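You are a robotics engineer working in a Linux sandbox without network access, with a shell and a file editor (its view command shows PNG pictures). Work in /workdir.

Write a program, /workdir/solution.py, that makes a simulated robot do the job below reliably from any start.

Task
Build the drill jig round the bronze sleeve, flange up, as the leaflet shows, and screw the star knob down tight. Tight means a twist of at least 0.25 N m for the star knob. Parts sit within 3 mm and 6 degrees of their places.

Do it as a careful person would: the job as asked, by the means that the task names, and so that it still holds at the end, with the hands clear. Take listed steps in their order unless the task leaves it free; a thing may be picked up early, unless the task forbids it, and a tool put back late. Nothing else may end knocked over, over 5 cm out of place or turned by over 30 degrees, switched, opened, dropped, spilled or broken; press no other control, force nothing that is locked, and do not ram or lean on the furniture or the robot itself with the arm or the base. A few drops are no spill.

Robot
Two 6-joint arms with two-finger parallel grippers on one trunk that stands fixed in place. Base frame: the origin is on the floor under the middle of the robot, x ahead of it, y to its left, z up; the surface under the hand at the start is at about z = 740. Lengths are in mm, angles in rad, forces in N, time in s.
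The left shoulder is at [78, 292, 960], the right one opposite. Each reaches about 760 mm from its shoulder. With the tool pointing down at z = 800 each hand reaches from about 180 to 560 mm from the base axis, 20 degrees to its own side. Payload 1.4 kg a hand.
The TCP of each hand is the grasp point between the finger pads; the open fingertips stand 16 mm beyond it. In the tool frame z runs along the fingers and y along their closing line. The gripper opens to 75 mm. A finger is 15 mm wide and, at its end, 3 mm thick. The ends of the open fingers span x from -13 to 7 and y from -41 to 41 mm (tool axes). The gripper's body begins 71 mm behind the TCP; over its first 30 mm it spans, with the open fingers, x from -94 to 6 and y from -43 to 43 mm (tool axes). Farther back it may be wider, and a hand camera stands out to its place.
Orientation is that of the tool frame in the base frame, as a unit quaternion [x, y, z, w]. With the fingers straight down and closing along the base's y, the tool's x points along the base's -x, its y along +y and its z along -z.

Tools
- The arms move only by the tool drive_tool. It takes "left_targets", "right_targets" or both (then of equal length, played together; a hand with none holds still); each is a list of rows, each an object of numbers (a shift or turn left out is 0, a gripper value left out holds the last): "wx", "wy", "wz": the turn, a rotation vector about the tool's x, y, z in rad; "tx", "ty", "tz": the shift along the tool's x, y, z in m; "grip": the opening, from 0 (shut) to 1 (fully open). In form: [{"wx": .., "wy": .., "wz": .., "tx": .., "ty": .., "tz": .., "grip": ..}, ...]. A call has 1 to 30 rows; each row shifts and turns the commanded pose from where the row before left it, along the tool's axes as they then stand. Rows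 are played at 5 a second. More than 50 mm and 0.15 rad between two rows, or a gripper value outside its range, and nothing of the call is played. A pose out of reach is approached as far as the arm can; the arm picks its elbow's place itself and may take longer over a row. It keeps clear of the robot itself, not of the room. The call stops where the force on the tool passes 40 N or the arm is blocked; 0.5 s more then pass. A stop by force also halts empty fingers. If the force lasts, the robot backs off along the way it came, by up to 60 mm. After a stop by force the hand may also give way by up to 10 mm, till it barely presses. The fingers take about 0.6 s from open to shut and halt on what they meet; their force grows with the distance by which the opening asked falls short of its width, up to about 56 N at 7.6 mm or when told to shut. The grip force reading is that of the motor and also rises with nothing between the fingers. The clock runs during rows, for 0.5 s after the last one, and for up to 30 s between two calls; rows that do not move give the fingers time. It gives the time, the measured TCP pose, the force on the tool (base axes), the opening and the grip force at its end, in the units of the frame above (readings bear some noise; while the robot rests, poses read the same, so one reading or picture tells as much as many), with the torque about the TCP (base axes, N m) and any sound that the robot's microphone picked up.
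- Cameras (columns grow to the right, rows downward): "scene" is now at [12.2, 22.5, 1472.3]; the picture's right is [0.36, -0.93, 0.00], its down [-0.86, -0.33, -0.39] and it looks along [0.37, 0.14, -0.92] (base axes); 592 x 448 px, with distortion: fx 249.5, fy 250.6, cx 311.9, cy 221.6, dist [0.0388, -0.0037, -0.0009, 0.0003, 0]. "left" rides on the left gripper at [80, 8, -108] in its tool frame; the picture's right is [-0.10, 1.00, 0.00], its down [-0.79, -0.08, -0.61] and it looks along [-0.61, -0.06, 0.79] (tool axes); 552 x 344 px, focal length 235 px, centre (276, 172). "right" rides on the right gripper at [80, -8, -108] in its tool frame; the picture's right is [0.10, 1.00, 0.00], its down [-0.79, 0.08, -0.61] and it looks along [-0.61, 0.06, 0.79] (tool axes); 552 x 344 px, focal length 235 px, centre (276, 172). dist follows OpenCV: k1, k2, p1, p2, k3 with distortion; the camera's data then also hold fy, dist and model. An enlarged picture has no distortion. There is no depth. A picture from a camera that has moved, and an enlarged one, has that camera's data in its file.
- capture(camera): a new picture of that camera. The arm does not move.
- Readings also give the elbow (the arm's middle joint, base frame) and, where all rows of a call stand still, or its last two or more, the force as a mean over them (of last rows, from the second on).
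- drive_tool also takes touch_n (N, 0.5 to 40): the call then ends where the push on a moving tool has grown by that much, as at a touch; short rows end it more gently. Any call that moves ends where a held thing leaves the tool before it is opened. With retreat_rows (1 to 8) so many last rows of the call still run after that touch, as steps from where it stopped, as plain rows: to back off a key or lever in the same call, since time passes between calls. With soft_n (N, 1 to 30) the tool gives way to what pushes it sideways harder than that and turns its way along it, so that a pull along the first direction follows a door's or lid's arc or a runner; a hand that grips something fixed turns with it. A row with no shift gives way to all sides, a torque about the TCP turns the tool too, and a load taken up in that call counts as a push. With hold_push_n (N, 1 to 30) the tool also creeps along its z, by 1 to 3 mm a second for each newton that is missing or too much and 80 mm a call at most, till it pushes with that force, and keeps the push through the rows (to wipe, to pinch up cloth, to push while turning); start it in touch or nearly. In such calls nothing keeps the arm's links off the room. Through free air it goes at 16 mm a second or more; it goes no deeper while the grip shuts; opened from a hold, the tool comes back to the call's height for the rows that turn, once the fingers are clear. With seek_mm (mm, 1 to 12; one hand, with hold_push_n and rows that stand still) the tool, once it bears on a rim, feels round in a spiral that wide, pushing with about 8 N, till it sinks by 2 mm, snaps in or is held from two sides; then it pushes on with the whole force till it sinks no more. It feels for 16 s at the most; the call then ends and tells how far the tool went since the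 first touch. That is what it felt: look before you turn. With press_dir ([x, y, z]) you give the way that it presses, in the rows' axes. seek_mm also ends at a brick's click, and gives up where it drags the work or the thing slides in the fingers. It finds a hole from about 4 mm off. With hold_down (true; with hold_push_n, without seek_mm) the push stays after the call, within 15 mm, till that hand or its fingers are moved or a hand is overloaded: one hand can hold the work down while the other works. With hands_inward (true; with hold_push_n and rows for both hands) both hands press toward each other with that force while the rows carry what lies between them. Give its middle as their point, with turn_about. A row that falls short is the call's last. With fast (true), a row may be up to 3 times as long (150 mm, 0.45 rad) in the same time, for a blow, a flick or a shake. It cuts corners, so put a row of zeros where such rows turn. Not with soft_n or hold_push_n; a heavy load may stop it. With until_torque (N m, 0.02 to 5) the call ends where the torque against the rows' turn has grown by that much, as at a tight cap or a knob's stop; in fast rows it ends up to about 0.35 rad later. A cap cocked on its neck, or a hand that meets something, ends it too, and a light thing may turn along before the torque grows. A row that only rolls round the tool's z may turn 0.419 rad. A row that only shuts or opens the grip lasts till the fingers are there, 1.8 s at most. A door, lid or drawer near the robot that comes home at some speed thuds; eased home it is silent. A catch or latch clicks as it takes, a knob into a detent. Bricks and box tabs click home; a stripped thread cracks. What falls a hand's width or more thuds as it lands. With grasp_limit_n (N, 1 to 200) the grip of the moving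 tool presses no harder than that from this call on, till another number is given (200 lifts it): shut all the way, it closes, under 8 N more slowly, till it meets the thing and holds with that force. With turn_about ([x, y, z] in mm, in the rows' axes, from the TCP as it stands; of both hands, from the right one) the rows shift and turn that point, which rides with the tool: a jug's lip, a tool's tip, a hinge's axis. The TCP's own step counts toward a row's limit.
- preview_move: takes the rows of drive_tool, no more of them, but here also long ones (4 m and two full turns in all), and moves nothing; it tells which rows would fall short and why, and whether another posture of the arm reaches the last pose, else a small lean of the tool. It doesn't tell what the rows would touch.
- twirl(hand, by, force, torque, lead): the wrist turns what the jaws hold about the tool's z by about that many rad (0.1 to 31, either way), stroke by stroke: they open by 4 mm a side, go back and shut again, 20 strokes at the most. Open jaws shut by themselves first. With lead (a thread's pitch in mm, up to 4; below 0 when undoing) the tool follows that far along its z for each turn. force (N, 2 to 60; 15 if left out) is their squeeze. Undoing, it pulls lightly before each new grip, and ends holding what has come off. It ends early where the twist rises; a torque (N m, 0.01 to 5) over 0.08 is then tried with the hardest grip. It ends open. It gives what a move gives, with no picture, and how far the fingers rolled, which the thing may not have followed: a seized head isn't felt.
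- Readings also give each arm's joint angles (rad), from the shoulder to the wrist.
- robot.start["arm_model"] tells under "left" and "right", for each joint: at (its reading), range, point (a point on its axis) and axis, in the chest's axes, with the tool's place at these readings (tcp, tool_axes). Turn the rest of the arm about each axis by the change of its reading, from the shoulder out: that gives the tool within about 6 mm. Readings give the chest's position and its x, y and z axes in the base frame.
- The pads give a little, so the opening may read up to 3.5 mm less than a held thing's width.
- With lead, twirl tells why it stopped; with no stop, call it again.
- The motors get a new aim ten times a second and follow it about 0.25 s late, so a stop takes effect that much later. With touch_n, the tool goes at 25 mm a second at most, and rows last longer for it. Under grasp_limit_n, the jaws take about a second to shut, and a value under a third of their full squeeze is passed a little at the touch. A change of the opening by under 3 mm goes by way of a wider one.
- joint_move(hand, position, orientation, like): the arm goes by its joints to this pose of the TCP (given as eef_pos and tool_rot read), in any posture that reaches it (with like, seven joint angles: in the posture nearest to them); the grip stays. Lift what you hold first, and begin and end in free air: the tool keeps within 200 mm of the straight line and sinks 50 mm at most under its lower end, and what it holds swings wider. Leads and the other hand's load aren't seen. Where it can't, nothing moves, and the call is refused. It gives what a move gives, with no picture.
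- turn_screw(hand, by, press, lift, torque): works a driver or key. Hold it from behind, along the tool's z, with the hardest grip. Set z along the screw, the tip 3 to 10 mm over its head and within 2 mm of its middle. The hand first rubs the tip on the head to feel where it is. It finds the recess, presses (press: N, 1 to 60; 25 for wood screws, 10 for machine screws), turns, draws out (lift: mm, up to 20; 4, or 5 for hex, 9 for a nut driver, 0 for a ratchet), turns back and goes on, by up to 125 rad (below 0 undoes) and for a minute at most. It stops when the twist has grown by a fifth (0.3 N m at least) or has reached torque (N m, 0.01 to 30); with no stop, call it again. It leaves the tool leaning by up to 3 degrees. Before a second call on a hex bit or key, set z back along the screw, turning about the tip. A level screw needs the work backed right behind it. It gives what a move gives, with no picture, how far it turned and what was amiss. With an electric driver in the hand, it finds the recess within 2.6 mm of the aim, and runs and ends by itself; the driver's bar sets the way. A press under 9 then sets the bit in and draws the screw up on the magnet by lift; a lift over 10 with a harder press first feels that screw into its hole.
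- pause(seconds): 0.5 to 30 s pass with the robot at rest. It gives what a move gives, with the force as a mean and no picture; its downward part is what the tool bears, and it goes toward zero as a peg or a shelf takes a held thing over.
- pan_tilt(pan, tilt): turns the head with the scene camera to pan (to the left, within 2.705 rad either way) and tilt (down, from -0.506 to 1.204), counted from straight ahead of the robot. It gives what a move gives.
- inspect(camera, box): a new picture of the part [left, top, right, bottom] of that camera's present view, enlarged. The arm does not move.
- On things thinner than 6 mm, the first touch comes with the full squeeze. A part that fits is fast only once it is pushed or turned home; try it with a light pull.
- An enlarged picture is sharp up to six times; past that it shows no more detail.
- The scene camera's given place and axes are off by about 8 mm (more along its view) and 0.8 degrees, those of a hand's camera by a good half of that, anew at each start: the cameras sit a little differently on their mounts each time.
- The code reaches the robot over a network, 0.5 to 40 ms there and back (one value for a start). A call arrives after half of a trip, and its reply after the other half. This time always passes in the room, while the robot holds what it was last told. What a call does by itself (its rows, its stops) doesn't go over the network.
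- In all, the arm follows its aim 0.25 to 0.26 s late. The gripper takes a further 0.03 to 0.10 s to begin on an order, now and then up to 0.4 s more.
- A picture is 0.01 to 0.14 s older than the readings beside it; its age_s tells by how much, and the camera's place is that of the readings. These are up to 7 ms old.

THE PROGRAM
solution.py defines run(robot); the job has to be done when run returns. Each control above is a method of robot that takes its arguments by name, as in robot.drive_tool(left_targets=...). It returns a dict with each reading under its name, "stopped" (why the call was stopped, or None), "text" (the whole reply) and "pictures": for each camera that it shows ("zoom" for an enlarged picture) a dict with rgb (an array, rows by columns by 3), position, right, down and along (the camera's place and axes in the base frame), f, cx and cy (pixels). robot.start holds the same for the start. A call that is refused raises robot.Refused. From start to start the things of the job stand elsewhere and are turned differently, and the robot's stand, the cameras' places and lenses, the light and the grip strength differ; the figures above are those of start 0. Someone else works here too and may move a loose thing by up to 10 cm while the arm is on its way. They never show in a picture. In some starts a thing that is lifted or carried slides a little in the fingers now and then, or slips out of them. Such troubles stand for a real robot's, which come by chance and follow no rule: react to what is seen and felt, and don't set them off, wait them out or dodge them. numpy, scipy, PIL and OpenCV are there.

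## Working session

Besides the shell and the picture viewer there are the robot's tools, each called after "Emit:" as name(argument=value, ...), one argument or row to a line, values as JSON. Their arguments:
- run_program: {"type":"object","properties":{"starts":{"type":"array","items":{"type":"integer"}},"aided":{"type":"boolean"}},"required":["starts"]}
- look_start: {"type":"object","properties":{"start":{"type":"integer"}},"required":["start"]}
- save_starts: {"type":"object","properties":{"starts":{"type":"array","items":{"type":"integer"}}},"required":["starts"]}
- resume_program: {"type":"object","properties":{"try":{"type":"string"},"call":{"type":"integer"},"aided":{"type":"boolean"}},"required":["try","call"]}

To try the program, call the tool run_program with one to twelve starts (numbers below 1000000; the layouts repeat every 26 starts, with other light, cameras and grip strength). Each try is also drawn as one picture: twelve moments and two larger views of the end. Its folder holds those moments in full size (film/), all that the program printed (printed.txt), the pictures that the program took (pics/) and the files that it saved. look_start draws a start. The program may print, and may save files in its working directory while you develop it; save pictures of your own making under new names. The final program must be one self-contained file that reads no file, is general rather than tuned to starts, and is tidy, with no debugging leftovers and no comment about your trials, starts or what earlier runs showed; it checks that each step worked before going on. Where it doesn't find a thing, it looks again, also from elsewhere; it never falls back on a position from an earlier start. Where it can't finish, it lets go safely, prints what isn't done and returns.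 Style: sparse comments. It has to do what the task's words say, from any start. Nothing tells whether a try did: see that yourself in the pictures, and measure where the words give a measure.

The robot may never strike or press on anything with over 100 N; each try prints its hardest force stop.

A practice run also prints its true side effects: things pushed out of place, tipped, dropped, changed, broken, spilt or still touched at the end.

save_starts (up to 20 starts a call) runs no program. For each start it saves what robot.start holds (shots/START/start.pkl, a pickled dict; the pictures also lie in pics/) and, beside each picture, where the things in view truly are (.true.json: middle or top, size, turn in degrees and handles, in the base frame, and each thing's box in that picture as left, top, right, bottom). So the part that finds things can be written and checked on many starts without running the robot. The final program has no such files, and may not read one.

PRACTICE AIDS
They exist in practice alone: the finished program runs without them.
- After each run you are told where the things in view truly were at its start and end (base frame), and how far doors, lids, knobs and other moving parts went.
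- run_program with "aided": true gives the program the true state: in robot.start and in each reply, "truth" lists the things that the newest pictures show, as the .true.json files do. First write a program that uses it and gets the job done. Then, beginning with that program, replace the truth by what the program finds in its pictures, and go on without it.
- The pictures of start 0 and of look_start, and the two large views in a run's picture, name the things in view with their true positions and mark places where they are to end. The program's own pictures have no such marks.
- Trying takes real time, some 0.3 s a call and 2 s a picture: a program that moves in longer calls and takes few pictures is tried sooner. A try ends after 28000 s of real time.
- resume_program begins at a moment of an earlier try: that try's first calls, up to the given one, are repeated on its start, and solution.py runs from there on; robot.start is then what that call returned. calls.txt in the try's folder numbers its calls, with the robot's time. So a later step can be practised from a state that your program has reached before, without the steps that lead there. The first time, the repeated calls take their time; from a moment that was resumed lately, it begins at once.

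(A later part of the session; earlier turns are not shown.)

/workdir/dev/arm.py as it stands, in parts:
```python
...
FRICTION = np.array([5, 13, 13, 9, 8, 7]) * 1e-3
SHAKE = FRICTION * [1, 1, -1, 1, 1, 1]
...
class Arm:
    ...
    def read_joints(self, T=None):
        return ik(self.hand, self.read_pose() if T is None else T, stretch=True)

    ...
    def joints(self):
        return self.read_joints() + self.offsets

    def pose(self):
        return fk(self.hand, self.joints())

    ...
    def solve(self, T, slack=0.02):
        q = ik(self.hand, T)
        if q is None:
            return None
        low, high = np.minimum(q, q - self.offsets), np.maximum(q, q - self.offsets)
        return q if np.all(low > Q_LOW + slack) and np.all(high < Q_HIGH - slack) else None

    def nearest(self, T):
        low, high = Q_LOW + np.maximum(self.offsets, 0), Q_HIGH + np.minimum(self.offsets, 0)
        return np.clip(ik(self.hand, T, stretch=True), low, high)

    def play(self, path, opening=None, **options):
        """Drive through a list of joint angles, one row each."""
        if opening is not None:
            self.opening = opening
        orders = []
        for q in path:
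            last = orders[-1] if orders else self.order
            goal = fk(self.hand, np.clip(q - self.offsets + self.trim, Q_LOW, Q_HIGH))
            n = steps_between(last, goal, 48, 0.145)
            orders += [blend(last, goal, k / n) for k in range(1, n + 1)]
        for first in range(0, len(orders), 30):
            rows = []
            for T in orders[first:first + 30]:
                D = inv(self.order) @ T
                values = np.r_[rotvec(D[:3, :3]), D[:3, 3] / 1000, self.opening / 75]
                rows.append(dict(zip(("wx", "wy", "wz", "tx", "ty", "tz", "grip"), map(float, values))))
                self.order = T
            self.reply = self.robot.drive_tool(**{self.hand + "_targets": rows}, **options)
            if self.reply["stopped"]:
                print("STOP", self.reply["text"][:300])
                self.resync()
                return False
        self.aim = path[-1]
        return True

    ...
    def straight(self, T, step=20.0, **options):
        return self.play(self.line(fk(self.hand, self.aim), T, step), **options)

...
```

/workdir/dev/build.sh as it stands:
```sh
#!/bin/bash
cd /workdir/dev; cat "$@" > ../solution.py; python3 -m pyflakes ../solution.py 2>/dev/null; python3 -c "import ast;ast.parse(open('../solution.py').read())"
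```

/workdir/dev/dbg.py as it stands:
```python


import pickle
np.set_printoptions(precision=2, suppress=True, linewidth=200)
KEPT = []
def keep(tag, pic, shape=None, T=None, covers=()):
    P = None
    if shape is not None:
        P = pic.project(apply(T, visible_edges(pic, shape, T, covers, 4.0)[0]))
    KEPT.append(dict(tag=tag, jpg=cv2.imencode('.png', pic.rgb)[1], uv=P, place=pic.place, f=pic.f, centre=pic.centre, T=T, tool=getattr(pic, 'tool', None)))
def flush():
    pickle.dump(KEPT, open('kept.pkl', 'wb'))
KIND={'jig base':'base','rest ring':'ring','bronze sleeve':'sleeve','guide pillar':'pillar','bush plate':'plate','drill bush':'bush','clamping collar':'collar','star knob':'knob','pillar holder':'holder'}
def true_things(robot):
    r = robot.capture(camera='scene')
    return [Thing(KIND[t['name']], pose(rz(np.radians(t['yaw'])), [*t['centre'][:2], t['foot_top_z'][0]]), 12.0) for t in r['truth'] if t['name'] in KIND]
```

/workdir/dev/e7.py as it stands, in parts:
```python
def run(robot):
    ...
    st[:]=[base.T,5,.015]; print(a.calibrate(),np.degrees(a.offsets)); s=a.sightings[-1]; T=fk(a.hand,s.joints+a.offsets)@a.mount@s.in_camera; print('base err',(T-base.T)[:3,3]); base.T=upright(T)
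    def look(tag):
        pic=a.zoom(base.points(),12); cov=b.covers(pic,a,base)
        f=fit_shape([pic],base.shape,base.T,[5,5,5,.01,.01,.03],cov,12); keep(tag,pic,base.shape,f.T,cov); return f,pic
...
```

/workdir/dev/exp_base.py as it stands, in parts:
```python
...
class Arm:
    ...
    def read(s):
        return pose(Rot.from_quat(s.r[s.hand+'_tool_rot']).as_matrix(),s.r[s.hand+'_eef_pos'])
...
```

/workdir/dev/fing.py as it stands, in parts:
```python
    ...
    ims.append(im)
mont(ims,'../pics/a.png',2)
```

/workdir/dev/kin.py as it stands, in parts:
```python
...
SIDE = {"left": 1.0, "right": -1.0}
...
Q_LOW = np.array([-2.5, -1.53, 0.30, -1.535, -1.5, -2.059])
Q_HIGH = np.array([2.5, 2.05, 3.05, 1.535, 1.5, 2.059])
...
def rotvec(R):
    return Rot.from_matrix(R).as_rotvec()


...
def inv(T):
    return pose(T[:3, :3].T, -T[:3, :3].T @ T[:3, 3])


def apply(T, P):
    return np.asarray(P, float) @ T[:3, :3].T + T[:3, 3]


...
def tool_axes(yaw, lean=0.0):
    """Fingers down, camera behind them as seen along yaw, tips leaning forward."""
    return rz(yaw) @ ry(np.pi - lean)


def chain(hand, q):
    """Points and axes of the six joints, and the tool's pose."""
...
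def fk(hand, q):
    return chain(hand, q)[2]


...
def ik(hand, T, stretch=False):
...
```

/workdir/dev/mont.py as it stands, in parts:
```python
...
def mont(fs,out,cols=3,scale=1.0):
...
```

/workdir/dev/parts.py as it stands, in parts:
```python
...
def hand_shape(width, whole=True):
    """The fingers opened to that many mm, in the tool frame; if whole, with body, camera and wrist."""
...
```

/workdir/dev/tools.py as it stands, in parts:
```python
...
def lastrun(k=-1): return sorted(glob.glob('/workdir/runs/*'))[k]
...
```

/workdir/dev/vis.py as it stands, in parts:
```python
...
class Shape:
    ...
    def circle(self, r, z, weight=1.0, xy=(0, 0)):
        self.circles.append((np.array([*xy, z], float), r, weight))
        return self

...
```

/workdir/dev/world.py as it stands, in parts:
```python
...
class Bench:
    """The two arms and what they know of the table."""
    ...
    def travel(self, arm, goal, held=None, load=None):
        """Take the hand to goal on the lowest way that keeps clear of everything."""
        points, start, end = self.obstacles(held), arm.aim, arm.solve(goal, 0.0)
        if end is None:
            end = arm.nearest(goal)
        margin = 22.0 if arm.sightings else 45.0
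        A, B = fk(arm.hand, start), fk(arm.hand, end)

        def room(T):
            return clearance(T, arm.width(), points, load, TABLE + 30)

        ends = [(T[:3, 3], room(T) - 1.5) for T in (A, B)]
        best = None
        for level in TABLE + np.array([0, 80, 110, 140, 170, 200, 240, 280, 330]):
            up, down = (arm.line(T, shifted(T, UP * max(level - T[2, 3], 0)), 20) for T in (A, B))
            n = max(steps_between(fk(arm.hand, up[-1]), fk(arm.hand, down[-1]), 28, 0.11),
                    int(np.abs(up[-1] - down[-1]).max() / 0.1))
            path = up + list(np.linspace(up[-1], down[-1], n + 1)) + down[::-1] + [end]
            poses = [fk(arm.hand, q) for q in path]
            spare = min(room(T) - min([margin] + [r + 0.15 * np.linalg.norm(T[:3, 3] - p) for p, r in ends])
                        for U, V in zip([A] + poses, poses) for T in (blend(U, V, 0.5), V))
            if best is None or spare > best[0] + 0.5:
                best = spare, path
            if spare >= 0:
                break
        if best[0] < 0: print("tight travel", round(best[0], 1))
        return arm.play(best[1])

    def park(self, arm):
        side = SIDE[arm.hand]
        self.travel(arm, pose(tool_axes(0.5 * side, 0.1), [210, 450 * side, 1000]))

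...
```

Emit:
run_program(
  starts=[0,3],
  aided=true,
)

```text
start 0: the program ran to its end; ended at 145 s after 77 calls; force stops 0; side effects: none; picture: runs/013_start0/film.png
truly, at the start (base frame, mm): jig base middle [319.0, 145.0, 814.0], turned -171.0 degrees; rest ring middle [464.0, 63.0, 746.0], turned 159.0 degrees; bronze sleeve middle [504.0, 238.0, 771.0], turned -69.0 degrees; guide pillar middle [529.0, -174.0, 796.0], turned -92.0 degrees; drill bush middle [327.0, -195.0, 752.0], turned -138.0 degrees; guide pillar middle [526.0, -230.0, 796.0], turned -92.0 degrees; drill bush middle [402.0, 7.0, 752.0], turned 160.0 degrees; bush plate middle [433.0, 356.0, 746.0], turned -41.0 degrees; clamping collar middle [368.0, -50.0, 753.0], turned -83.0 degrees; star knob middle [600.0, -243.0, 753.0], turned 175.0 degrees; pillar holder middle [525.0, -258.0, 750.0], turned -92.0 degrees
truly, at the end (base frame, mm): jig base middle [319.0, 145.0, 814.0], turned -171.0 degrees; rest ring middle [464.0, 63.0, 746.0], turned 159.0 degrees; bronze sleeve middle [504.0, 238.0, 771.0], turned -69.0 degrees; guide pillar middle [529.0, -174.0, 796.0], turned -92.0 degrees; drill bush middle [327.0, -195.0, 752.0], turned -138.0 degrees; guide pillar middle [526.0, -230.0, 796.0], turned -92.0 degrees; drill bush middle [402.0, 7.0, 752.0], turned 160.0 degrees; bush plate middle [433.0, 356.0, 746.0], turned -41.0 degrees; clamping collar middle [368.0, -50.0, 753.0], turned -83.0 degrees; star knob middle [600.0, -243.0, 753.0], turned 175.0 degrees; pillar holder middle [525.0, -258.0, 750.0], turned -92.0 degrees
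fingers left 0.96 [-2.25 -0.4  -0.16]
cal left 0.81 worst 0.1 [-0.14  0.23  0.22 -0.48 -0.68  0.13] [321.24 146.13 740.06] [0.02 0.  ]
cal left 0.84 worst 0.9 [ 0.11  0.04  0.25  0.04 -0.24  2.47] [318.45 146.01 739.43] [-0.08  0.23]
cal left 0.83 worst 1.2 [ 0.07 -0.22  0.6  -0.12 -0.21  1.99] [317.   146.02 740.75] [ 0.06 -0.06]
cal left 0.68 worst 2.5 [ 0.   -0.2   0.62 -0.31 -0.22  1.58] [318.24 147.4  740.92] [0.38 0.3 ]
cal left 0.81 worst 2.4 [-0.01 -0.29  0.72 -0.37 -0.18  1.5 ] [318.03 147.61 740.1 ] [ 0.16 -0.06]
cal left 0.81 worst 2.7 [-0.02 -0.23  0.7  -0.43 -0.17  1.4 ] [317.77 146.1  741.5 ] [ 0.33 -0.14]
2.648111020636028 [-0.17 -0.23  0.7  -0.43 -0.17  1.4 ]
base err [-1.61  0.41  1.49]
plain [-189.76  153.16   75.1 ] [-211.26  158.49   86.22  -45.06   28.01 -133.89]
ff [-187.66  152.94   74.71] [-211.4   159.68   79.86  -44.52   27.28 -133.99]
dith [-188.06  154.23   75.01] [-209.36  159.15   84.92  -44.88   27.03 -133.51]
both [-186.48  154.42   73.53] [-208.98  159.64   82.44  -44.78   26.79 -133.85]
plain [-188.68  153.36   72.23] [-211.18  158.39   81.94  -44.74   27.74 -134.07]
ff [-188.27  152.96   73.22] [-211.51  159.4    76.78  -43.97   27.51 -134.25]
dith [-187.58  153.06   72.53] [-209.87  158.89   82.64  -44.15   27.8  -134.26]
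both [-187.57  153.65   73.32] [-209.18  159.47   80.15  -43.93   27.33 -134.18]
touch: sup 0.00 tcp above base top 113.80499656523716 read 113.7602678469467 [0.2, 0.7, -1.0]
at grasp [-141.44  170.26    8.81   -9.26   38.95 -102.34]
width 0.0 43.1
1 [-135.88  168.24    3.87   -9.27   38.96 -102.45] [-1.1, 1.3, -0.6] [-0.03, -0.03, -0.03]
2 [-129.21  164.82    1.72   -8.98   39.01 -102.97] [-0.4, 1.0, -0.1] [0.02, -0.08, -0.04]
3 [-124.13  161.31    0.56   -8.91   39.25 -102.96] [-1.1, 1.0, -1.3] [0.01, -0.02, -0.03]
4 [-120.28  158.1    -6.16   -8.54   39.02 -103.03] [-1.4, 1.4, -1.8] [-0.01, -0.03, -0.07]
5 [-120.07  157.61  -17.77   -8.41   39.   -102.77] [-0.6, 1.0, -0.9] [-0.02, 0.0, -0.09]
6 [-119.56  157.01  -29.77   -8.3    38.82 -102.83] [-1.5, 1.8, -0.4] [-0.02, -0.07, -0.07]
lifted 0.8751617852300394 [-0.09 -0.39  1.39] [0.04 0.13]

start 3: the program ran to its end; ended at 171 s after 77 calls; force stops 0; side effects: none; picture: runs/013_start3/film.png
truly, at the start (base frame, mm): jig base middle [437.0, 110.0, 814.0], turned -175.0 degrees; rest ring middle [284.0, 372.0, 746.0], turned 130.0 degrees; guide pillar middle [494.0, -25.0, 796.0], turned -86.0 degrees; drill bush middle [594.0, 103.0, 752.0], turned -163.0 degrees; guide pillar middle [498.0, -81.0, 796.0], turned -86.0 degrees; drill bush middle [428.0, -10.0, 752.0], turned -56.0 degrees; bush plate middle [393.0, 528.0, 746.0], turned -79.0 degrees; clamping collar middle [510.0, 228.0, 753.0], turned -126.0 degrees; star knob middle [307.0, -33.0, 753.0], turned -55.0 degrees; pillar holder middle [500.0, -109.0, 750.0], turned -86.0 degrees
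truly, at the end (base frame, mm): jig base middle [383.0, 191.0, 814.0], turned -134.0 degrees; rest ring middle [284.0, 372.0, 746.0], turned 130.0 degrees; bronze sleeve middle [509.0, 446.0, 771.0], turned -134.0 degrees; guide pillar middle [494.0, -25.0, 796.0], turned -86.0 degrees; drill bush middle [594.0, 103.0, 752.0], turned -163.0 degrees; guide pillar middle [498.0, -81.0, 796.0], turned -86.0 degrees; drill bush middle [428.0, -10.0, 752.0], turned -56.0 degrees; bush plate middle [393.0, 528.0, 746.0], turned -79.0 degrees; clamping collar middle [510.0, 228.0, 753.0], turned -126.0 degrees; star knob middle [307.0, -33.0, 753.0], turned -55.0 degrees
fingers left 0.94 [-0.17 -3.76  2.44]
cal left 0.72 worst 0.3 [ 0.24  0.39  0.5   1.86 -2.66  0.19] [429.51 112.54 739.94] [-0.06  0.08]
cal left 0.70 worst 1.0 [ 0.02 -0.57  1.39  2.44 -2.54 -1.67] [422.01 116.22 739.83] [-0.13  0.14]
cal left 0.75 worst 1.5 [ 0.03 -0.42  1.32  2.44 -2.65 -1.58] [421.98 116.23 740.18] [0.44 0.28]
cal left 0.73 worst 1.3 [-0.   -0.55  1.5   2.45 -2.67 -1.85] [422.29 118.51 739.89] [-0.19  0.05]
cal left 0.75 worst 1.3 [-0.01 -0.54  1.45  2.5  -2.68 -1.86] [421.71 117.57 739.54] [-0.02 -0.01]
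cal left 0.75 worst 1.7 [-0.03 -0.43  1.34  2.56 -2.73 -1.92] [423.59 117.94 740.6 ] [0.05 0.41]
1.67746877257125 [-0.3  -0.36  1.25  2.58 -2.72 -1.92]
base err [-14.03   6.08   0.54]
plain [ 0.63  0.13 -1.95] [-1.    1.07 -0.37  0.2   0.41  0.17]
ff [ 1.88 -0.37  3.12] [ 1.73 -0.05  4.37 -0.03 -0.27 -0.26]
dith [-0.53  3.15 -4.29] [-0.01  1.65 -0.86  0.18  0.31 -0.17]
both [ 0.4   1.11 -2.51] [ 0.97  1.55  0.05  0.21 -0.04  0.18]
plain [2.8  1.26 2.8 ] [ 3.02  0.9   5.73 -0.14 -0.38 -0.03]
ff [0.27 1.8  0.83] [ 1.61  1.52  1.27  0.07  0.08 -0.16]
dith [3.02 1.36 3.01] [ 4.01  0.99  5.38 -0.13 -0.61  0.09]
both [ 3.75  1.52 -3.63] [-1.75  4.49 -2.59  0.27  1.02 -0.07]
touch: sup 0.72 tcp above base top 14.7602203251746 read 15.750736679522333 [7.1, -1.8, 4.4]
at grasp [ 2.32  2.23 -0.25  0.1   0.02 -0.02]
width 9.7 58.1
1 [  0.77   0.04 -11.57  -0.37   0.47  -0.11] [-4.4, 1.6, -7.8] [-0.05, -0.35, 0.02]
2 [ -3.82   2.69 -22.8    0.62   1.89  -0.3 ] [-6.1, 1.7, -13.5] [-0.15, -0.36, 0.01]
3 [-10.4    6.52 -33.78   1.77   3.98  -0.26] [-7.8, 2.3, -16.9] [-0.15, -0.43, 0.01]
4 [-16.73   9.91 -41.69   2.8    6.1   -0.26] [-7.4, 3.4, -21.0] [-0.19, -0.17, 0.02]
5 [-12.23   7.15 -47.97   2.64   5.9   -0.37] [-4.2, 2.7, -21.6] [-0.21, -0.19, 0.01]
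6 [-10.9    6.58 -51.03   2.81   6.09  -0.37] [-4.9, 1.3, -22.4] [-0.25, -0.23, -0.03]
lifted 0.2987429950782579 [-5.45  3.43  4.64] [0.36 0.18]
```

```bash
cd /workdir/dev; sed -n 14,26p ../runs/013_start0/calls.txt; ls ../runs/013_start0/film; python3 - <<'E'
s=open('arm.py').read()
s=s.replace('''            if self.reply["stopped"]:
''','''            trace(self)
            if self.reply["stopped"]:
''')
open('arm.py','w').write(s)
E
cat >> dbg.py <<'E'
def trace(a):
    e = a.read_joints() - a.read_joints(a.order)
    head = a.reply['text'].split('clock')[0].strip()
    if np.abs(e).max() > 0.1 or len(head) > 60: print('TRACE', a.reply['clock'], head[:400], 'order', a.read_joints(a.order), 'read', a.read_joints(), a.reply[a.hand + '_joint angles'])
E
sed -i 's/^    def look(tag):/    STOP=True\n    def look(tag):/; s/^        for mode in (.plain.*/        flush(); return\n&/' e7.py; ./build.sh kin.py vis.py parts.py arm.py world.py dbg.py e7.py
```

```text
14 37.2 s inspect
15 41.3 s drive_tool
16 41.3 s inspect
17 46.8 s drive_tool
18 46.8 s inspect
19 49.1 s drive_tool
20 49.1 s capture
21 51.6 s drive_tool
22 52.8 s drive_tool
23 53.7 s drive_tool
24 54.6 s drive_tool
25 57.8 s drive_tool
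26 58.7 s drive_tool
00_0s.png
01_7s.png
02_30s.png
03_47s.png
04_55s.png
05_69s.png
06_75s.png
07_90s.png
08_104s.png
09_118s.png
10_134s.png
11_145s.png
```

Emit:
run_program(
  starts=[0],
  aided=true,
)

```text
start 0: the program ran to its end; ended at 51 s after 22 calls; force stops 0; side effects: none; picture: runs/014_start0/film.png
truly, at the start (base frame, mm): jig base middle [319.0, 145.0, 814.0], turned -171.0 degrees; rest ring middle [464.0, 63.0, 746.0], turned 159.0 degrees; bronze sleeve middle [504.0, 238.0, 771.0], turned -69.0 degrees; guide pillar middle [529.0, -174.0, 796.0], turned -92.0 degrees; drill bush middle [327.0, -195.0, 752.0], turned -138.0 degrees; guide pillar middle [526.0, -230.0, 796.0], turned -92.0 degrees; drill bush middle [402.0, 7.0, 752.0], turned 160.0 degrees; bush plate middle [433.0, 356.0, 746.0], turned -41.0 degrees; clamping collar middle [368.0, -50.0, 753.0], turned -83.0 degrees; star knob middle [600.0, -243.0, 753.0], turned 175.0 degrees; pillar holder middle [525.0, -258.0, 750.0], turned -92.0 degrees
truly, at the end (base frame, mm): jig base middle [319.0, 145.0, 814.0], turned -171.0 degrees; rest ring middle [464.0, 63.0, 746.0], turned 159.0 degrees; bronze sleeve middle [504.0, 238.0, 771.0], turned -69.0 degrees; guide pillar middle [529.0, -174.0, 796.0], turned -92.0 degrees; drill bush middle [327.0, -195.0, 752.0], turned -138.0 degrees; guide pillar middle [526.0, -230.0, 796.0], turned -92.0 degrees; drill bush middle [402.0, 7.0, 752.0], turned 160.0 degrees; bush plate middle [433.0, 356.0, 746.0], turned -41.0 degrees; clamping collar middle [368.0, -50.0, 753.0], turned -83.0 degrees; star knob middle [600.0, -243.0, 753.0], turned 175.0 degrees; pillar holder middle [525.0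, -258.0, 750.0], turned -92.0 degrees
fingers left 0.96 [-2.25 -0.4  -0.16]
cal left 0.81 worst 0.1 [-0.14  0.22  0.21 -0.42 -0.68  0.13] [321.04 146.44 740.05] [0.02 0.01]
cal left 0.84 worst 0.9 [ 0.1  -0.05  0.35 -0.01 -0.22  2.44] [318.11 146.34 739.59] [-0.02  0.14]
TRACE 28.8  order [-1.12 -0.43  2.54  0.81 -0.53 -1.  ] read [-0.26 -0.44  2.45  1.08  0.02  0.31] [0.262, -0.438, 0.0, 2.452, 1.084, 1.548, -0.312]
TRACE 29.6  order [-1.25 -0.43  2.55  0.76 -0.62 -1.2 ] read [-0.26 -0.44  2.45  1.08  0.02  0.31] [0.262, -0.438, 0.0, 2.452, 1.084, 1.548, -0.312]
cal left 0.84 worst 1.0 [ 0.07 -0.28  0.65 -0.14 -0.19  2.02] [316.92 146.08 740.66] [ 0.04 -0.07]
TRACE 35.8  order [-0.1  -0.41  2.65  0.47  0.53  0.81] read [0.09 0.46 1.98 1.23 0.26 1.61] [-0.086, 0.459, 0.0, 1.974, 1.236, 1.306, -1.606]
cal left 0.67 worst 2.2 [ 0.01 -0.2   0.62 -0.33 -0.2   1.61] [318.29 146.59 740.79] [0.44 0.38]
TRACE 39.9  order [-0.62 -1.    2.78  0.7  -0.05 -0.09] read [ 0.14 -0.02  2.2   1.19  0.2   1.18] [-0.136, -0.014, 0.0, 2.201, 1.192, 1.368, -1.18]
cal left 0.80 worst 2.1 [-0.01 -0.29  0.73 -0.4  -0.16  1.53] [318.01 147.76 740.34] [ 0.14 -0.06]
TRACE 45.0  order [-0.19  0.25  1.9   1.14  0.41  1.92] read [-0.2   0.64  1.67  1.52  0.04  2.03] [0.197, 0.639, 0.0, 1.67, 1.522, 1.536, -2.028]
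cal left 0.80 worst 2.4 [-0.01 -0.17  0.67 -0.45 -0.17  1.46] [317.95 145.6  741.4 ] [-0.08 -0.15]
TRACE 47.5  order [ 0.75 -0.15  1.86  1.33  0.03  0.23] read [-0.18  0.64  1.65  1.52  0.01  1.97] [0.178, 0.639, 0.0, 1.655, 1.524, 1.559, -1.969]
2.3641686387295566 [-0.14 -0.17  0.67 -0.45 -0.17  1.45]
base err [-1.37  0.01  1.39]
TRACE 49.9  order [-0.35  0.65  1.68  0.85  0.03 -0.54] read [-0.27  0.05  2.33  1.44 -0.    2.01] [0.274, 0.052, 0.0, 2.332, 1.443, 1.573, -2.009]
TRACE 51.0  order [-0.35  0.65  1.68  0.85  0.03 -0.54] read [-0.28  0.05  2.34  1.44 -0.    2.01] [0.274, 0.044, 0.0, 2.337, 1.443, 1.571, -2.009]
```

```bash
cd /workdir/dev; cat > e8.py <<'E'
def run(robot):
    b=Bench(robot); a=b.arms['left']
    a.straight(pose(tool_axes(0),[400,300,900]))
    def prev(T):
        D=inv(a.order)@T; v=np.r_[rotvec(D[:3,:3]),D[:3,3]/1000]
        r=robot.preview_move(left_targets=[dict(zip(("wx","wy","wz","tx","ty","tz"),map(float,v)))]); return r
    r=prev(pose(tool_axes(0),[350,300,900])); print({k:v for k,v in r.items()})
    r=prev(pose(tool_axes(0),[150,300,900])); print({k:v for k,v in r.items()})
    ok=prev(pose(tool_axes(0),[350,300,900]))['text']
    for yaw in (0,-1.1):
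      for roll in (0,1.2):
        for lean in (-12,0,20,40):
            line=[]
            for z in (760,830,900,980):
                m=None
                for r in range(400,130,-20):
                    T=pose(tool_axes(yaw+roll,np.radians(lean)),[60+r*np.cos(yaw),300+r*np.sin(yaw),z])
                    if a.solve(T) is None: continue
                    if prev(T)['text']!=ok: break
                    m=(r,round(ik('left',T)[2],2),round(ik('left',T)[1],2))
                line.append('%d/%.2f/%.2f'%m if m else '-')
            print(yaw,roll,lean,line)
    a.straight(pose(tool_axes(0),[150,300,900])); print(a.reply['text'],a.reply['stopped'])
E
./build.sh kin.py vis.py parts.py arm.py world.py dbg.py e8.py
```

```text
(no output)
```

Emit:
run_program(
  starts=[0],
  aided=true,
)

```text
start 0: the program ran to its end; ended at 23 s after 686 calls; force stops 0; side effects: none; picture: runs/015_start0/film.png
truly, at the start (base frame, mm): jig base middle [319.0, 145.0, 814.0], turned -171.0 degrees; rest ring middle [464.0, 63.0, 746.0], turned 159.0 degrees; bronze sleeve middle [504.0, 238.0, 771.0], turned -69.0 degrees; guide pillar middle [529.0, -174.0, 796.0], turned -92.0 degrees; drill bush middle [327.0, -195.0, 752.0], turned -138.0 degrees; guide pillar middle [526.0, -230.0, 796.0], turned -92.0 degrees; drill bush middle [402.0, 7.0, 752.0], turned 160.0 degrees; bush plate middle [433.0, 356.0, 746.0], turned -41.0 degrees; clamping collar middle [368.0, -50.0, 753.0], turned -83.0 degrees; star knob middle [600.0, -243.0, 753.0], turned 175.0 degrees; pillar holder middle [525.0, -258.0, 750.0], turned -92.0 degrees
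truly, at the end (base frame, mm): jig base middle [319.0, 145.0, 814.0], turned -171.0 degrees; rest ring middle [464.0, 63.0, 746.0], turned 159.0 degrees; bronze sleeve middle [504.0, 238.0, 771.0], turned -69.0 degrees; guide pillar middle [529.0, -174.0, 796.0], turned -92.0 degrees; drill bush middle [327.0, -195.0, 752.0], turned -138.0 degrees; guide pillar middle [526.0, -230.0, 796.0], turned -92.0 degrees; drill bush middle [402.0, 7.0, 752.0], turned 160.0 degrees; bush plate middle [433.0, 356.0, 746.0], turned -41.0 degrees; clamping collar middle [368.0, -50.0, 753.0], turned -83.0 degrees; star knob middle [600.0, -243.0, 753.0], turned 175.0 degrees; pillar holder middle [525.0, -258.0, 750.0], turned -92.0 degrees
tre': [525.0, -258.0, 750.0], 'size': [212.0, 50.0, 20.0], 'yaw': -92.0, 'tilt': 0, 'foot_top_z': [740.0, 760.0]}], 'pictures': {}}
0 0 -12 ['140/2.53/0.36', '140/2.44/0.09', '140/2.28/-0.07', '140/2.02/-0.15']
0 0 0 ['160/2.64/0.22', '180/2.45/0.02', '160/2.34/-0.21', '140/2.11/-0.34']
0 0 20 ['260/2.57/0.26', '200/2.68/-0.26', '200/2.47/-0.41', '140/2.27/-0.68']
0 0 40 ['260/2.92/0.23', '260/2.81/-0.24', '220/2.70/-0.69', '200/2.42/-0.80']
0 1.2 -12 ['160/2.61/0.30', '160/2.52/0.01', '140/2.41/-0.24', '140/2.13/-0.30']
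0 1.2 0 ['180/2.65/0.20', '160/2.61/-0.16', '140/2.46/-0.40', '140/2.16/-0.43']
0 1.2 20 ['180/2.78/0.08', '160/2.70/-0.33', '140/2.53/-0.56', '140/2.21/-0.56']
0 1.2 40 ['180/2.78/0.18', '180/2.67/-0.17', '140/2.55/-0.47', '160/2.22/-0.45']
-1.1 0 -12 ['360/1.39/0.95', '340/1.45/0.75', '140/2.28/-0.07', '140/2.02/-0.15']
-1.1 0 0 ['360/1.69/0.76', '340/1.73/0.55', '160/2.34/-0.21', '140/2.11/-0.34']
-1.1 0 20 ['380/2.04/0.57', '360/2.05/0.34', '220/2.41/-0.32', '140/2.27/-0.68']
-1.1 0 40 ['400/2.33/0.52', '400/2.27/0.28', '240/2.66/-0.57', '200/2.42/-0.80']
-1.1 1.2 -12 ['240/2.29/0.48', '260/2.13/0.33', '140/2.41/-0.24', '140/2.13/-0.30']
-1.1 1.2 0 ['260/2.32/0.42', '260/2.23/0.21', '140/2.46/-0.40', '140/2.16/-0.43']
-1.1 1.2 20 ['-', '280/2.27/0.15', '140/2.53/-0.56', '140/2.21/-0.56']
-1.1 1.2 40 ['-', '-', '160/2.51/-0.41', '160/2.22/-0.45']
TRACE 22.9  order [ 0.   -0.53  2.53  1.14 -0.   -0.  ] read [ 0.   -0.23  2.35  1.01 -0.   -0.  ] [-0.002, -0.234, 0.0, 2.349, 1.012, 1.573, 0.002]
clock: 22.9
left_eef_pos: [218.7, 300.7, 900.3]
left_tool_rot: [-0.002, 1.0, 0.001, 0.007]
left_contact_force: [2.9, 0.1, 0.9]
left_torque: [0.03, -0.02, 0.03]
left_gripper_width: 74.8
left_finger_force: 0.0
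left_joint angles: [-0.002, -0.234, 0.0, 2.349, 1.012, 1.573, 0.002]
left_elbow: [20.9, 299.1, 1217.8]
left hand out of reach, approached as far as the arm can: row 10 (row 10: the arm would meet the robot's body; short by 6.0 mm and 0.0 rad)
right_eef_pos: [280.1, -433.6, 963.3]
right_tool_rot: [0.002, 1.0, -0.001, -0.003]
right_contact_force: [0.3, -0.1, 0.2]
right_torque: [-0.03, 0.01, -0.01]
right_gripper_width: 75.1
right_finger_force: 0.1
right_joint angles: [-0.464, 0.098, 0.0, 1.791, 1.258, 1.576, -0.463]
right_elbow: [103.2, -317.3, 1225.2]
left joints allow a turn about the tool's z of: [2.094, -2.094]
chest position: [0.1, 0.1, 959.8]
chest axes: [[1.0, 0.0, 0.0], [0.0, 1.0, 0.0], [0.0, 0.0, 1.0]]
head pan, tilt: [0.368, 1.168] None
```

```bash
cd /workdir/dev; head -c 1500 ../runs/015_start0/printed.txt | sed "s/'truth.*//" | cut -c1-600; cat > e8.py <<'E'
def run(robot):
    b=Bench(robot); a=b.arms['left']; b.park(b.arms['right'])
    def prev(T):
        D=inv(a.order)@T; v=np.r_[rotvec(D[:3,:3]),D[:3,3]/1000]
        return robot.preview_move(left_targets=[dict(zip(("wx","wy","wz","tx","ty","tz"),map(float,v)))])['text']
    out=[]; rng=np.random.default_rng(0)
    for yaw in (-1.2,-0.8,-0.4,0.0,0.5):
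        S=pose(tool_axes(yaw),[60+380*np.cos(yaw),300+380*np.sin(yaw),900]); a.straight(S)
        n=0
        while n<150:
            r=rng.uniform(150,420); y=yaw+rng.uniform(-.2,.2)
            T=pose(tool_axes(y+rng.uniform(-1.8,1.8),rng.uniform(-.3,.8)),[60+r*np.cos(y),300+r*np.sin(y),rng.uniform(750,1000)])
            q=a.solve(T)
            if q is None: continue
            n+=1; out.append((q,prev(T)))
    pickle.dump(out,open('prev.pkl','wb'))
E
./build.sh kin.py vis.py parts.py arm.py world.py dbg.py e8.py
```

```text
{'stopped': None, 'text': 'every row is in reach', 'every row is in reach': '', 
```

Emit:
run_program(
  starts=[0],
  aided=true,
)

```text
start 0: the program ran to its end; ended at 34 s after 756 calls; force stops 0; side effects: none; picture: runs/016_start0/film.png
truly, at the start (base frame, mm): jig base middle [319.0, 145.0, 814.0], turned -171.0 degrees; rest ring middle [464.0, 63.0, 746.0], turned 159.0 degrees; bronze sleeve middle [504.0, 238.0, 771.0], turned -69.0 degrees; guide pillar middle [529.0, -174.0, 796.0], turned -92.0 degrees; drill bush middle [327.0, -195.0, 752.0], turned -138.0 degrees; guide pillar middle [526.0, -230.0, 796.0], turned -92.0 degrees; drill bush middle [402.0, 7.0, 752.0], turned 160.0 degrees; bush plate middle [433.0, 356.0, 746.0], turned -41.0 degrees; clamping collar middle [368.0, -50.0, 753.0], turned -83.0 degrees; star knob middle [600.0, -243.0, 753.0], turned 175.0 degrees; pillar holder middle [525.0, -258.0, 750.0], turned -92.0 degrees
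truly, at the end (base frame, mm): jig base middle [319.0, 145.0, 814.0], turned -171.0 degrees; rest ring middle [464.0, 63.0, 746.0], turned 159.0 degrees; bronze sleeve middle [504.0, 238.0, 771.0], turned -69.0 degrees; guide pillar middle [529.0, -174.0, 796.0], turned -92.0 degrees; drill bush middle [327.0, -195.0, 752.0], turned -138.0 degrees; guide pillar middle [526.0, -230.0, 796.0], turned -92.0 degrees; drill bush middle [402.0, 7.0, 752.0], turned 160.0 degrees; bush plate middle [433.0, 356.0, 746.0], turned -41.0 degrees; clamping collar middle [368.0, -50.0, 753.0], turned -83.0 degrees; star knob middle [600.0, -243.0, 753.0], turned 175.0 degrees; pillar holder middle [525.0, -258.0, 750.0], turned -92.0 degrees
```

```bash
cd /workdir/dev; cat > t.py <<'E'
for f in ['kin','vis','parts','arm','tools']: exec(open(f+'.py').read())
import re,collections
O=pickle.load(open(lastrun()+'/prev.pkl','rb'))
C=collections.Counter(re.sub(r'[-\d.]+','#',t)[:170] for q,t in O)
for k,v in C.most_common(8): print(v,repr(k))
im=np.full((420,1300,3),255,'u1')
for q,t in O:
    T=fk('left',q); P=apply(T,hand_shape(75).skin); bad='meet' in t; c=(255,0,0) if bad else (0,160,0)
    cam=apply(T,[90,0,-122]); w=chain('left',q)[0][4]
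    cv2.circle(im,(int(np.hypot(*(cam[:2]-[60,300]))),int(1150-cam[2])),2,c,-1)
    cv2.circle(im,(int(650-cam[1]*.6+150),int(420-cam[0])),2,c,-1)
    cv2.circle(im,(int(900+(q[2]-1.4)*240),int(400-P[:,0].min())),2,c,-1)
mont([im],'../pics/a.png',1)
E
python3 t.py
```

```text
637 'every row is in reach'
68 "left hand would fall short: row # (row #: the arm would meet the robot's body; short by # mm and # rad; no clear posture reaches the last pose from here)"
42 "left hand would fall short: row # (row #: the arm would meet the robot's body; short by # mm and # rad; no clear posture reaches the last pose from here; it does with the"
3 "left hand would fall short: row # (row #: the arm would meet the robot's body; short by # mm and # rad; another posture of the arm reaches the last pose)"
```

View /workdir/pics/a.png

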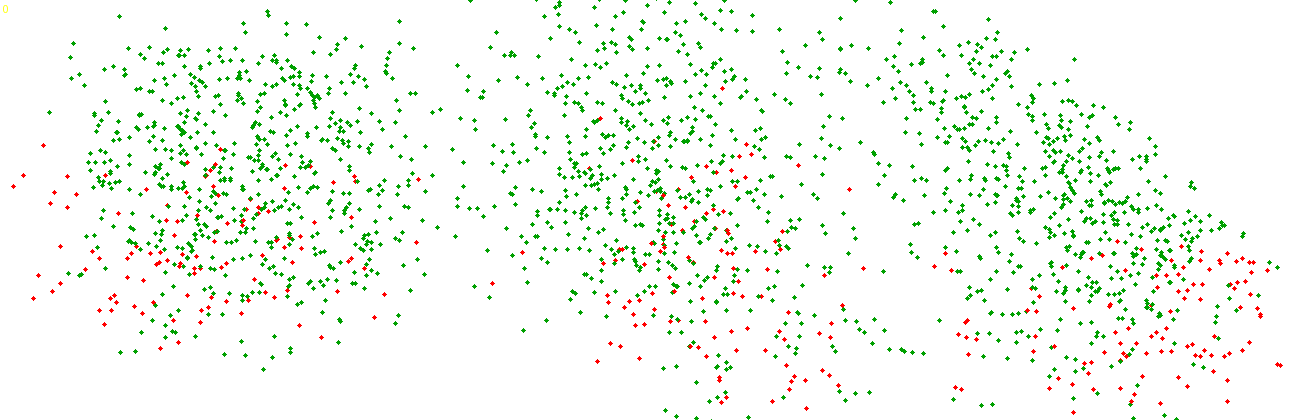

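```bash
cd /workdir/dev; cat > t.py <<'E'
for f in ['kin','vis','parts','arm','tools']: exec(open(f+'.py').read())
O=pickle.load(open('../runs/016_start0/prev.pkl','rb'))
bad=np.array(['meet' in t for q,t in O])
Ps=[apply(fk('left',q),hand_shape(75).skin) for q,t in O]
for z in (860,900,940,980,1020,2000):
  for k in (0.,.3,.6,1):
    m=np.array([(P[:,0]+k*np.maximum(P[:,2]-z,0)).min() for P in Ps]); th=np.sort(m[bad])[-3:]
    print(z,k,th,'good lost',(m[~bad]<th[-1]).sum())
E
python3 t.py | sort -k8 -n | awk '{print}' | head -30
```

```text
900 0.3 [157.9  158.17 162.5 ] good lost 168
900 0.6 [157.9  158.17 162.5 ] good lost 125
940 0.3 [157.9  158.17 162.5 ] good lost 188
940 0.6 [157.9  158.17 162.5 ] good lost 167
940 1 [157.9  158.17 162.5 ] good lost 143
980 1 [157.9  158.17 162.5 ] good lost 180
860 0.6 [163.39 166.26 172.14] good lost 108
900 1 [162.5  166.33 174.47] good lost 136
860 0.3 [159.29 162.5  162.97] good lost 140
860 1 [179.86 181.28 214.47] good lost 177
980 0.6 [155.93 157.11 158.17] good lost 179
1020 1 [150.94 153.18 158.17] good lost 185
980 0.3 [152.45 153.18 158.17] good lost 189
1020 0.6 [150.94 153.18 158.17] good lost 191
1020 0.3 [150.94 153.18 158.17] good lost 201
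1020 0.0 [150.94 153.18 158.17] good lost 208
2000 0.0 [150.94 153.18 158.17] good lost 208
2000 0.3 [150.94 153.18 158.17] good lost 208
2000 0.6 [150.94 153.18 158.17] good lost 208
2000 1 [150.94 153.18 158.17] good lost 208
860 0.0 [150.94 153.18 158.17] good lost 208
900 0.0 [150.94 153.18 158.17] good lost 208
940 0.0 [150.94 153.18 158.17] good lost 208
980 0.0 [150.94 153.18 158.17] good lost 208
```

```bash
cd /workdir/dev; python3 - <<'E'
s=open('arm.py').read()
s=s.replace('''        return q if np.all(low > Q_LOW + slack) and np.all(high < Q_HIGH - slack) else None
''','''        in_range = np.all(low > Q_LOW + slack) and np.all(high < Q_HIGH - slack)
        return q if in_range and self.trunk_room(q) > 0 else None

    def trunk_room(self, q):
        """How far the hand is from the zone where the robot guards its own frame."""
        P = apply(fk(self.hand, q - self.offsets), hand_shape(75).skin)
        return (P[:, 0] + 0.6 * np.maximum(P[:, 2] - 900, 0)).min() - 170
''')
s=s.replace('''            if self.reply["stopped"]:
                print("STOP", self.reply["text"][:300])''','''            if self.reply["stopped"] or "out of reach" in self.reply["text"]:
                print("STOP", self.reply["stopped"], [l for l in self.reply["text"].split("\\n") if "reach" in l])''')
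open('arm.py','w').write(s)
s=open('world.py').read()
s=s.replace('''            if best is None or spare''','''            spare = min(spare, min(map(arm.trunk_room, path)) + 8)
            if best is None or spare''')
open('world.py','w').write(s)
E
cat > e8.py <<'E'
def run(robot):
    b=Bench(robot); rng=np.random.default_rng(0); res={}; out=[]
    for h,a in b.arms.items():
        s=SIDE[h]
        for G in (pose(tool_axes(-0.5*s,0.1),[380,120*s,930]),pose(tool_axes(0.6*s,0.0),[480,100*s,900]),pose(tool_axes(-0.5*s,0.5),[540,60*s,930])):
            b.travel(a,G); q=a.aim.copy(); assert a.solve(G) is not None
            def sh(A,B,n,pat=SHAKE): return [q+pat*v*(-1)**k for k,v in enumerate(np.linspace(A,B,n))]+[q]
            def err(): return np.r_[a.pose()[:3,3]-G[:3,3],(a.joints()-q)*1000]
            def fb(n,gain,path):
                for k in range(n):
                    e=err(); 
                    if np.hypot(*e[:2])<0.7: break
                    a.trim=a.trim+gain*(q-a.joints()); a.play(path)
                return k
            S={'12:2.5-.5':lambda:a.play(sh(2.5,.5,12)),'28:3-1':lambda:a.play(sh(3,1,28)),'28:2.2-.8':lambda:a.play(sh(2.2,.8,28)),'16:3.5-1.5':lambda:a.play(sh(3.5,1.5,16)),
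               'same28':lambda:a.play(sh(3,1,28,FRICTION)),'12+fb0':lambda:(a.play(sh(2.5,.5,12)),fb(5,1,[q])),'12+fb1':lambda:(a.play(sh(2.5,.5,12)),fb(5,.8,sh(1.3,.9,4)))}
            for name,f in S.items():
                for t in range(4):
                    a.trim=np.zeros(6); dq=rng.choice([-1,1],6)*np.array([.03,.04,.04,.03,.04,.04])
                    a.play([a.nearest(fk(h,q+dq*k)) for k in (.5,1,1,.66,.33,0)]); f(); res.setdefault(name,[]).append(err())
            a.trim=np.zeros(6)
        b.park(a)
    for k,e in res.items():
        e=np.array(e); l=np.hypot(e[:,0],e[:,1]); print(k,'lat',np.percentile(l,[50,80,100]),'rms',np.sqrt((e**2).mean(0))[2:],'mean',e.mean(0)[2:])
E
./build.sh kin.py vis.py parts.py arm.py world.py dbg.py e8.py
```

```text
(no output)
```

Emit:
run_program(
  starts=[3,5],
  aided=true,
)

```text
start 3: the program ran to its end; ended at 1370 s after 527 calls; force stops 0; side effects: none; picture: runs/017_start3/film.png
truly, at the start (base frame, mm): jig base middle [437.0, 110.0, 814.0], turned -175.0 degrees; rest ring middle [284.0, 372.0, 746.0], turned 130.0 degrees; guide pillar middle [494.0, -25.0, 796.0], turned -86.0 degrees; drill bush middle [594.0, 103.0, 752.0], turned -163.0 degrees; guide pillar middle [498.0, -81.0, 796.0], turned -86.0 degrees; drill bush middle [428.0, -10.0, 752.0], turned -56.0 degrees; bush plate middle [393.0, 528.0, 746.0], turned -79.0 degrees; clamping collar middle [510.0, 228.0, 753.0], turned -126.0 degrees; star knob middle [307.0, -33.0, 753.0], turned -55.0 degrees; pillar holder middle [500.0, -109.0, 750.0], turned -86.0 degrees
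truly, at the end (base frame, mm): jig base middle [437.0, 110.0, 814.0], turned -175.0 degrees; rest ring middle [284.0, 372.0, 746.0], turned 130.0 degrees; bronze sleeve middle [509.0, 446.0, 771.0], turned -134.0 degrees; guide pillar middle [494.0, -25.0, 796.0], turned -86.0 degrees; drill bush middle [594.0, 103.0, 752.0], turned -163.0 degrees; guide pillar middle [498.0, -81.0, 796.0], turned -86.0 degrees; drill bush middle [428.0, -10.0, 752.0], turned -56.0 degrees; bush plate middle [393.0, 528.0, 746.0], turned -79.0 degrees; clamping collar middle [510.0, 228.0, 753.0], turned -126.0 degrees; star knob middle [307.0, -33.0, 753.0], turned -55.0 degrees
12:2.5-.5 lat [ 1.66  3.97 11.65] rms [ 2.58  4.01  6.65 14.92 10.79  4.63  5.28] mean [-1.18 -1.79  3.19 -1.5  -5.64  2.45 -3.65]
28:3-1 lat [ 1.74  5.04 10.42] rms [ 3.38  4.86  5.34 15.76 13.27  4.68  6.28] mean [-1.34 -2.2   2.22  0.98 -7.79  1.59 -4.71]
28:2.2-.8 lat [ 2.7   4.29 10.76] rms [ 3.86  4.03  9.11 25.37 18.2   4.87  5.6 ] mean [-0.67 -2.36  0.09  2.14 -8.33  2.3  -4.88]
16:3.5-1.5 lat [ 2.95  4.16 10.03] rms [ 3.89  3.5   8.47 25.45 18.51  4.06  7.07] mean [ -0.92  -0.87  -3.84  10.22 -10.85   1.79  -5.57]
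same28 lat [ 2.89  4.95 10.78] rms [ 3.16  3.29 10.89 27.64 17.39  4.34  6.42] mean [ 0.46 -1.74 -0.55 -1.1  -7.78  3.17 -5.06]
12+fb0 lat [0.57 0.83 7.25] rms [ 2.83  1.28  6.07 10.63  7.42  2.41  2.99] mean [ 0.11 -0.02 -1.73  2.88 -3.75  0.71  0.41]
12+fb1 lat [0.55 1.05 4.56] rms [2.72 1.07 4.37 9.45 6.53 1.72 2.58] mean [-0.    0.11  0.01  0.49 -1.22  0.02  0.26]

start 5: the program ran to its end; ended at 1341 s after 516 calls; force stops 0; side effects: none; picture: runs/017_start5/film.png
truly, at the start (base frame, mm): jig base middle [648.0, 210.0, 814.0], turned 129.0 degrees; rest ring middle [574.0, 529.0, 746.0], turned -90.0 degrees; bronze sleeve middle [495.0, 245.0, 771.0], turned 41.0 degrees; guide pillar middle [551.0, 39.0, 796.0], turned -104.0 degrees; drill bush middle [460.0, 154.0, 752.0], turned -34.0 degrees; guide pillar middle [537.0, -15.0, 796.0], turned -104.0 degrees; drill bush middle [519.0, 158.0, 752.0], turned 18.0 degrees; bush plate middle [388.0, 520.0, 746.0], turned -105.0 degrees; clamping collar middle [428.0, 32.0, 753.0], turned 72.0 degrees; star knob middle [389.0, 187.0, 753.0], turned 0.0 degrees
truly, at the end (base frame, mm): jig base middle [648.0, 210.0, 814.0], turned 129.0 degrees; rest ring middle [574.0, 529.0, 746.0], turned -90.0 degrees; bronze sleeve middle [495.0, 245.0, 771.0], turned 41.0 degrees; guide pillar middle [551.0, 39.0, 796.0], turned -104.0 degrees; drill bush middle [460.0, 154.0, 752.0], turned -34.0 degrees; guide pillar middle [537.0, -15.0, 796.0], turned -104.0 degrees; drill bush middle [519.0, 158.0, 752.0], turned 18.0 degrees; bush plate middle [388.0, 520.0, 746.0], turned -105.0 degrees; clamping collar middle [428.0, 32.0, 753.0], turned 72.0 degrees; star knob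 middle [389.0, 187.0, 753.0], turned 0.0 degrees
12:2.5-.5 lat [2.14 2.74 4.61] rms [ 3.13  2.87  4.61 14.9   9.38  4.    5.55] mean [-0.97 -1.33  0.62  2.95 -3.08  2.79 -4.69]
28:3-1 lat [2.17 2.9  3.42] rms [ 2.83  2.93  5.38 17.13 10.99  3.04  5.32] mean [-1.1  -1.93  0.67  3.73 -3.54  1.8  -3.98]
28:2.2-.8 lat [2.64 3.26 4.1 ] rms [ 3.42  3.    8.9  23.11 13.55  3.55  5.74] mean [-0.93 -1.02  0.29  3.78 -4.17  2.35 -4.45]
16:3.5-1.5 lat [2.72 3.27 4.41] rms [ 3.12  3.2  10.13 27.99 17.95  4.62  6.67] mean [-1.39 -0.77 -1.44  8.22 -6.98  1.7  -4.58]
same28 lat [2.61 3.91 5.4 ] rms [ 2.76  3.41 12.38 28.78 17.71  3.75  7.83] mean [-0.83 -1.98 -0.32  4.13 -5.7   2.63 -6.36]
12+fb0 lat [0.5  1.25 3.1 ] rms [2.7  1.09 5.4  9.3  5.87 2.41 2.57] mean [ 0.22  0.21  0.66 -2.35  1.34  0.5  -0.1 ]
12+fb1 lat [0.47 0.63 2.63] rms [1.55 0.95 2.88 6.89 4.23 2.17 2.22] mean [-0.96  0.58  0.8   2.64 -0.79  1.55 -0.07]
```

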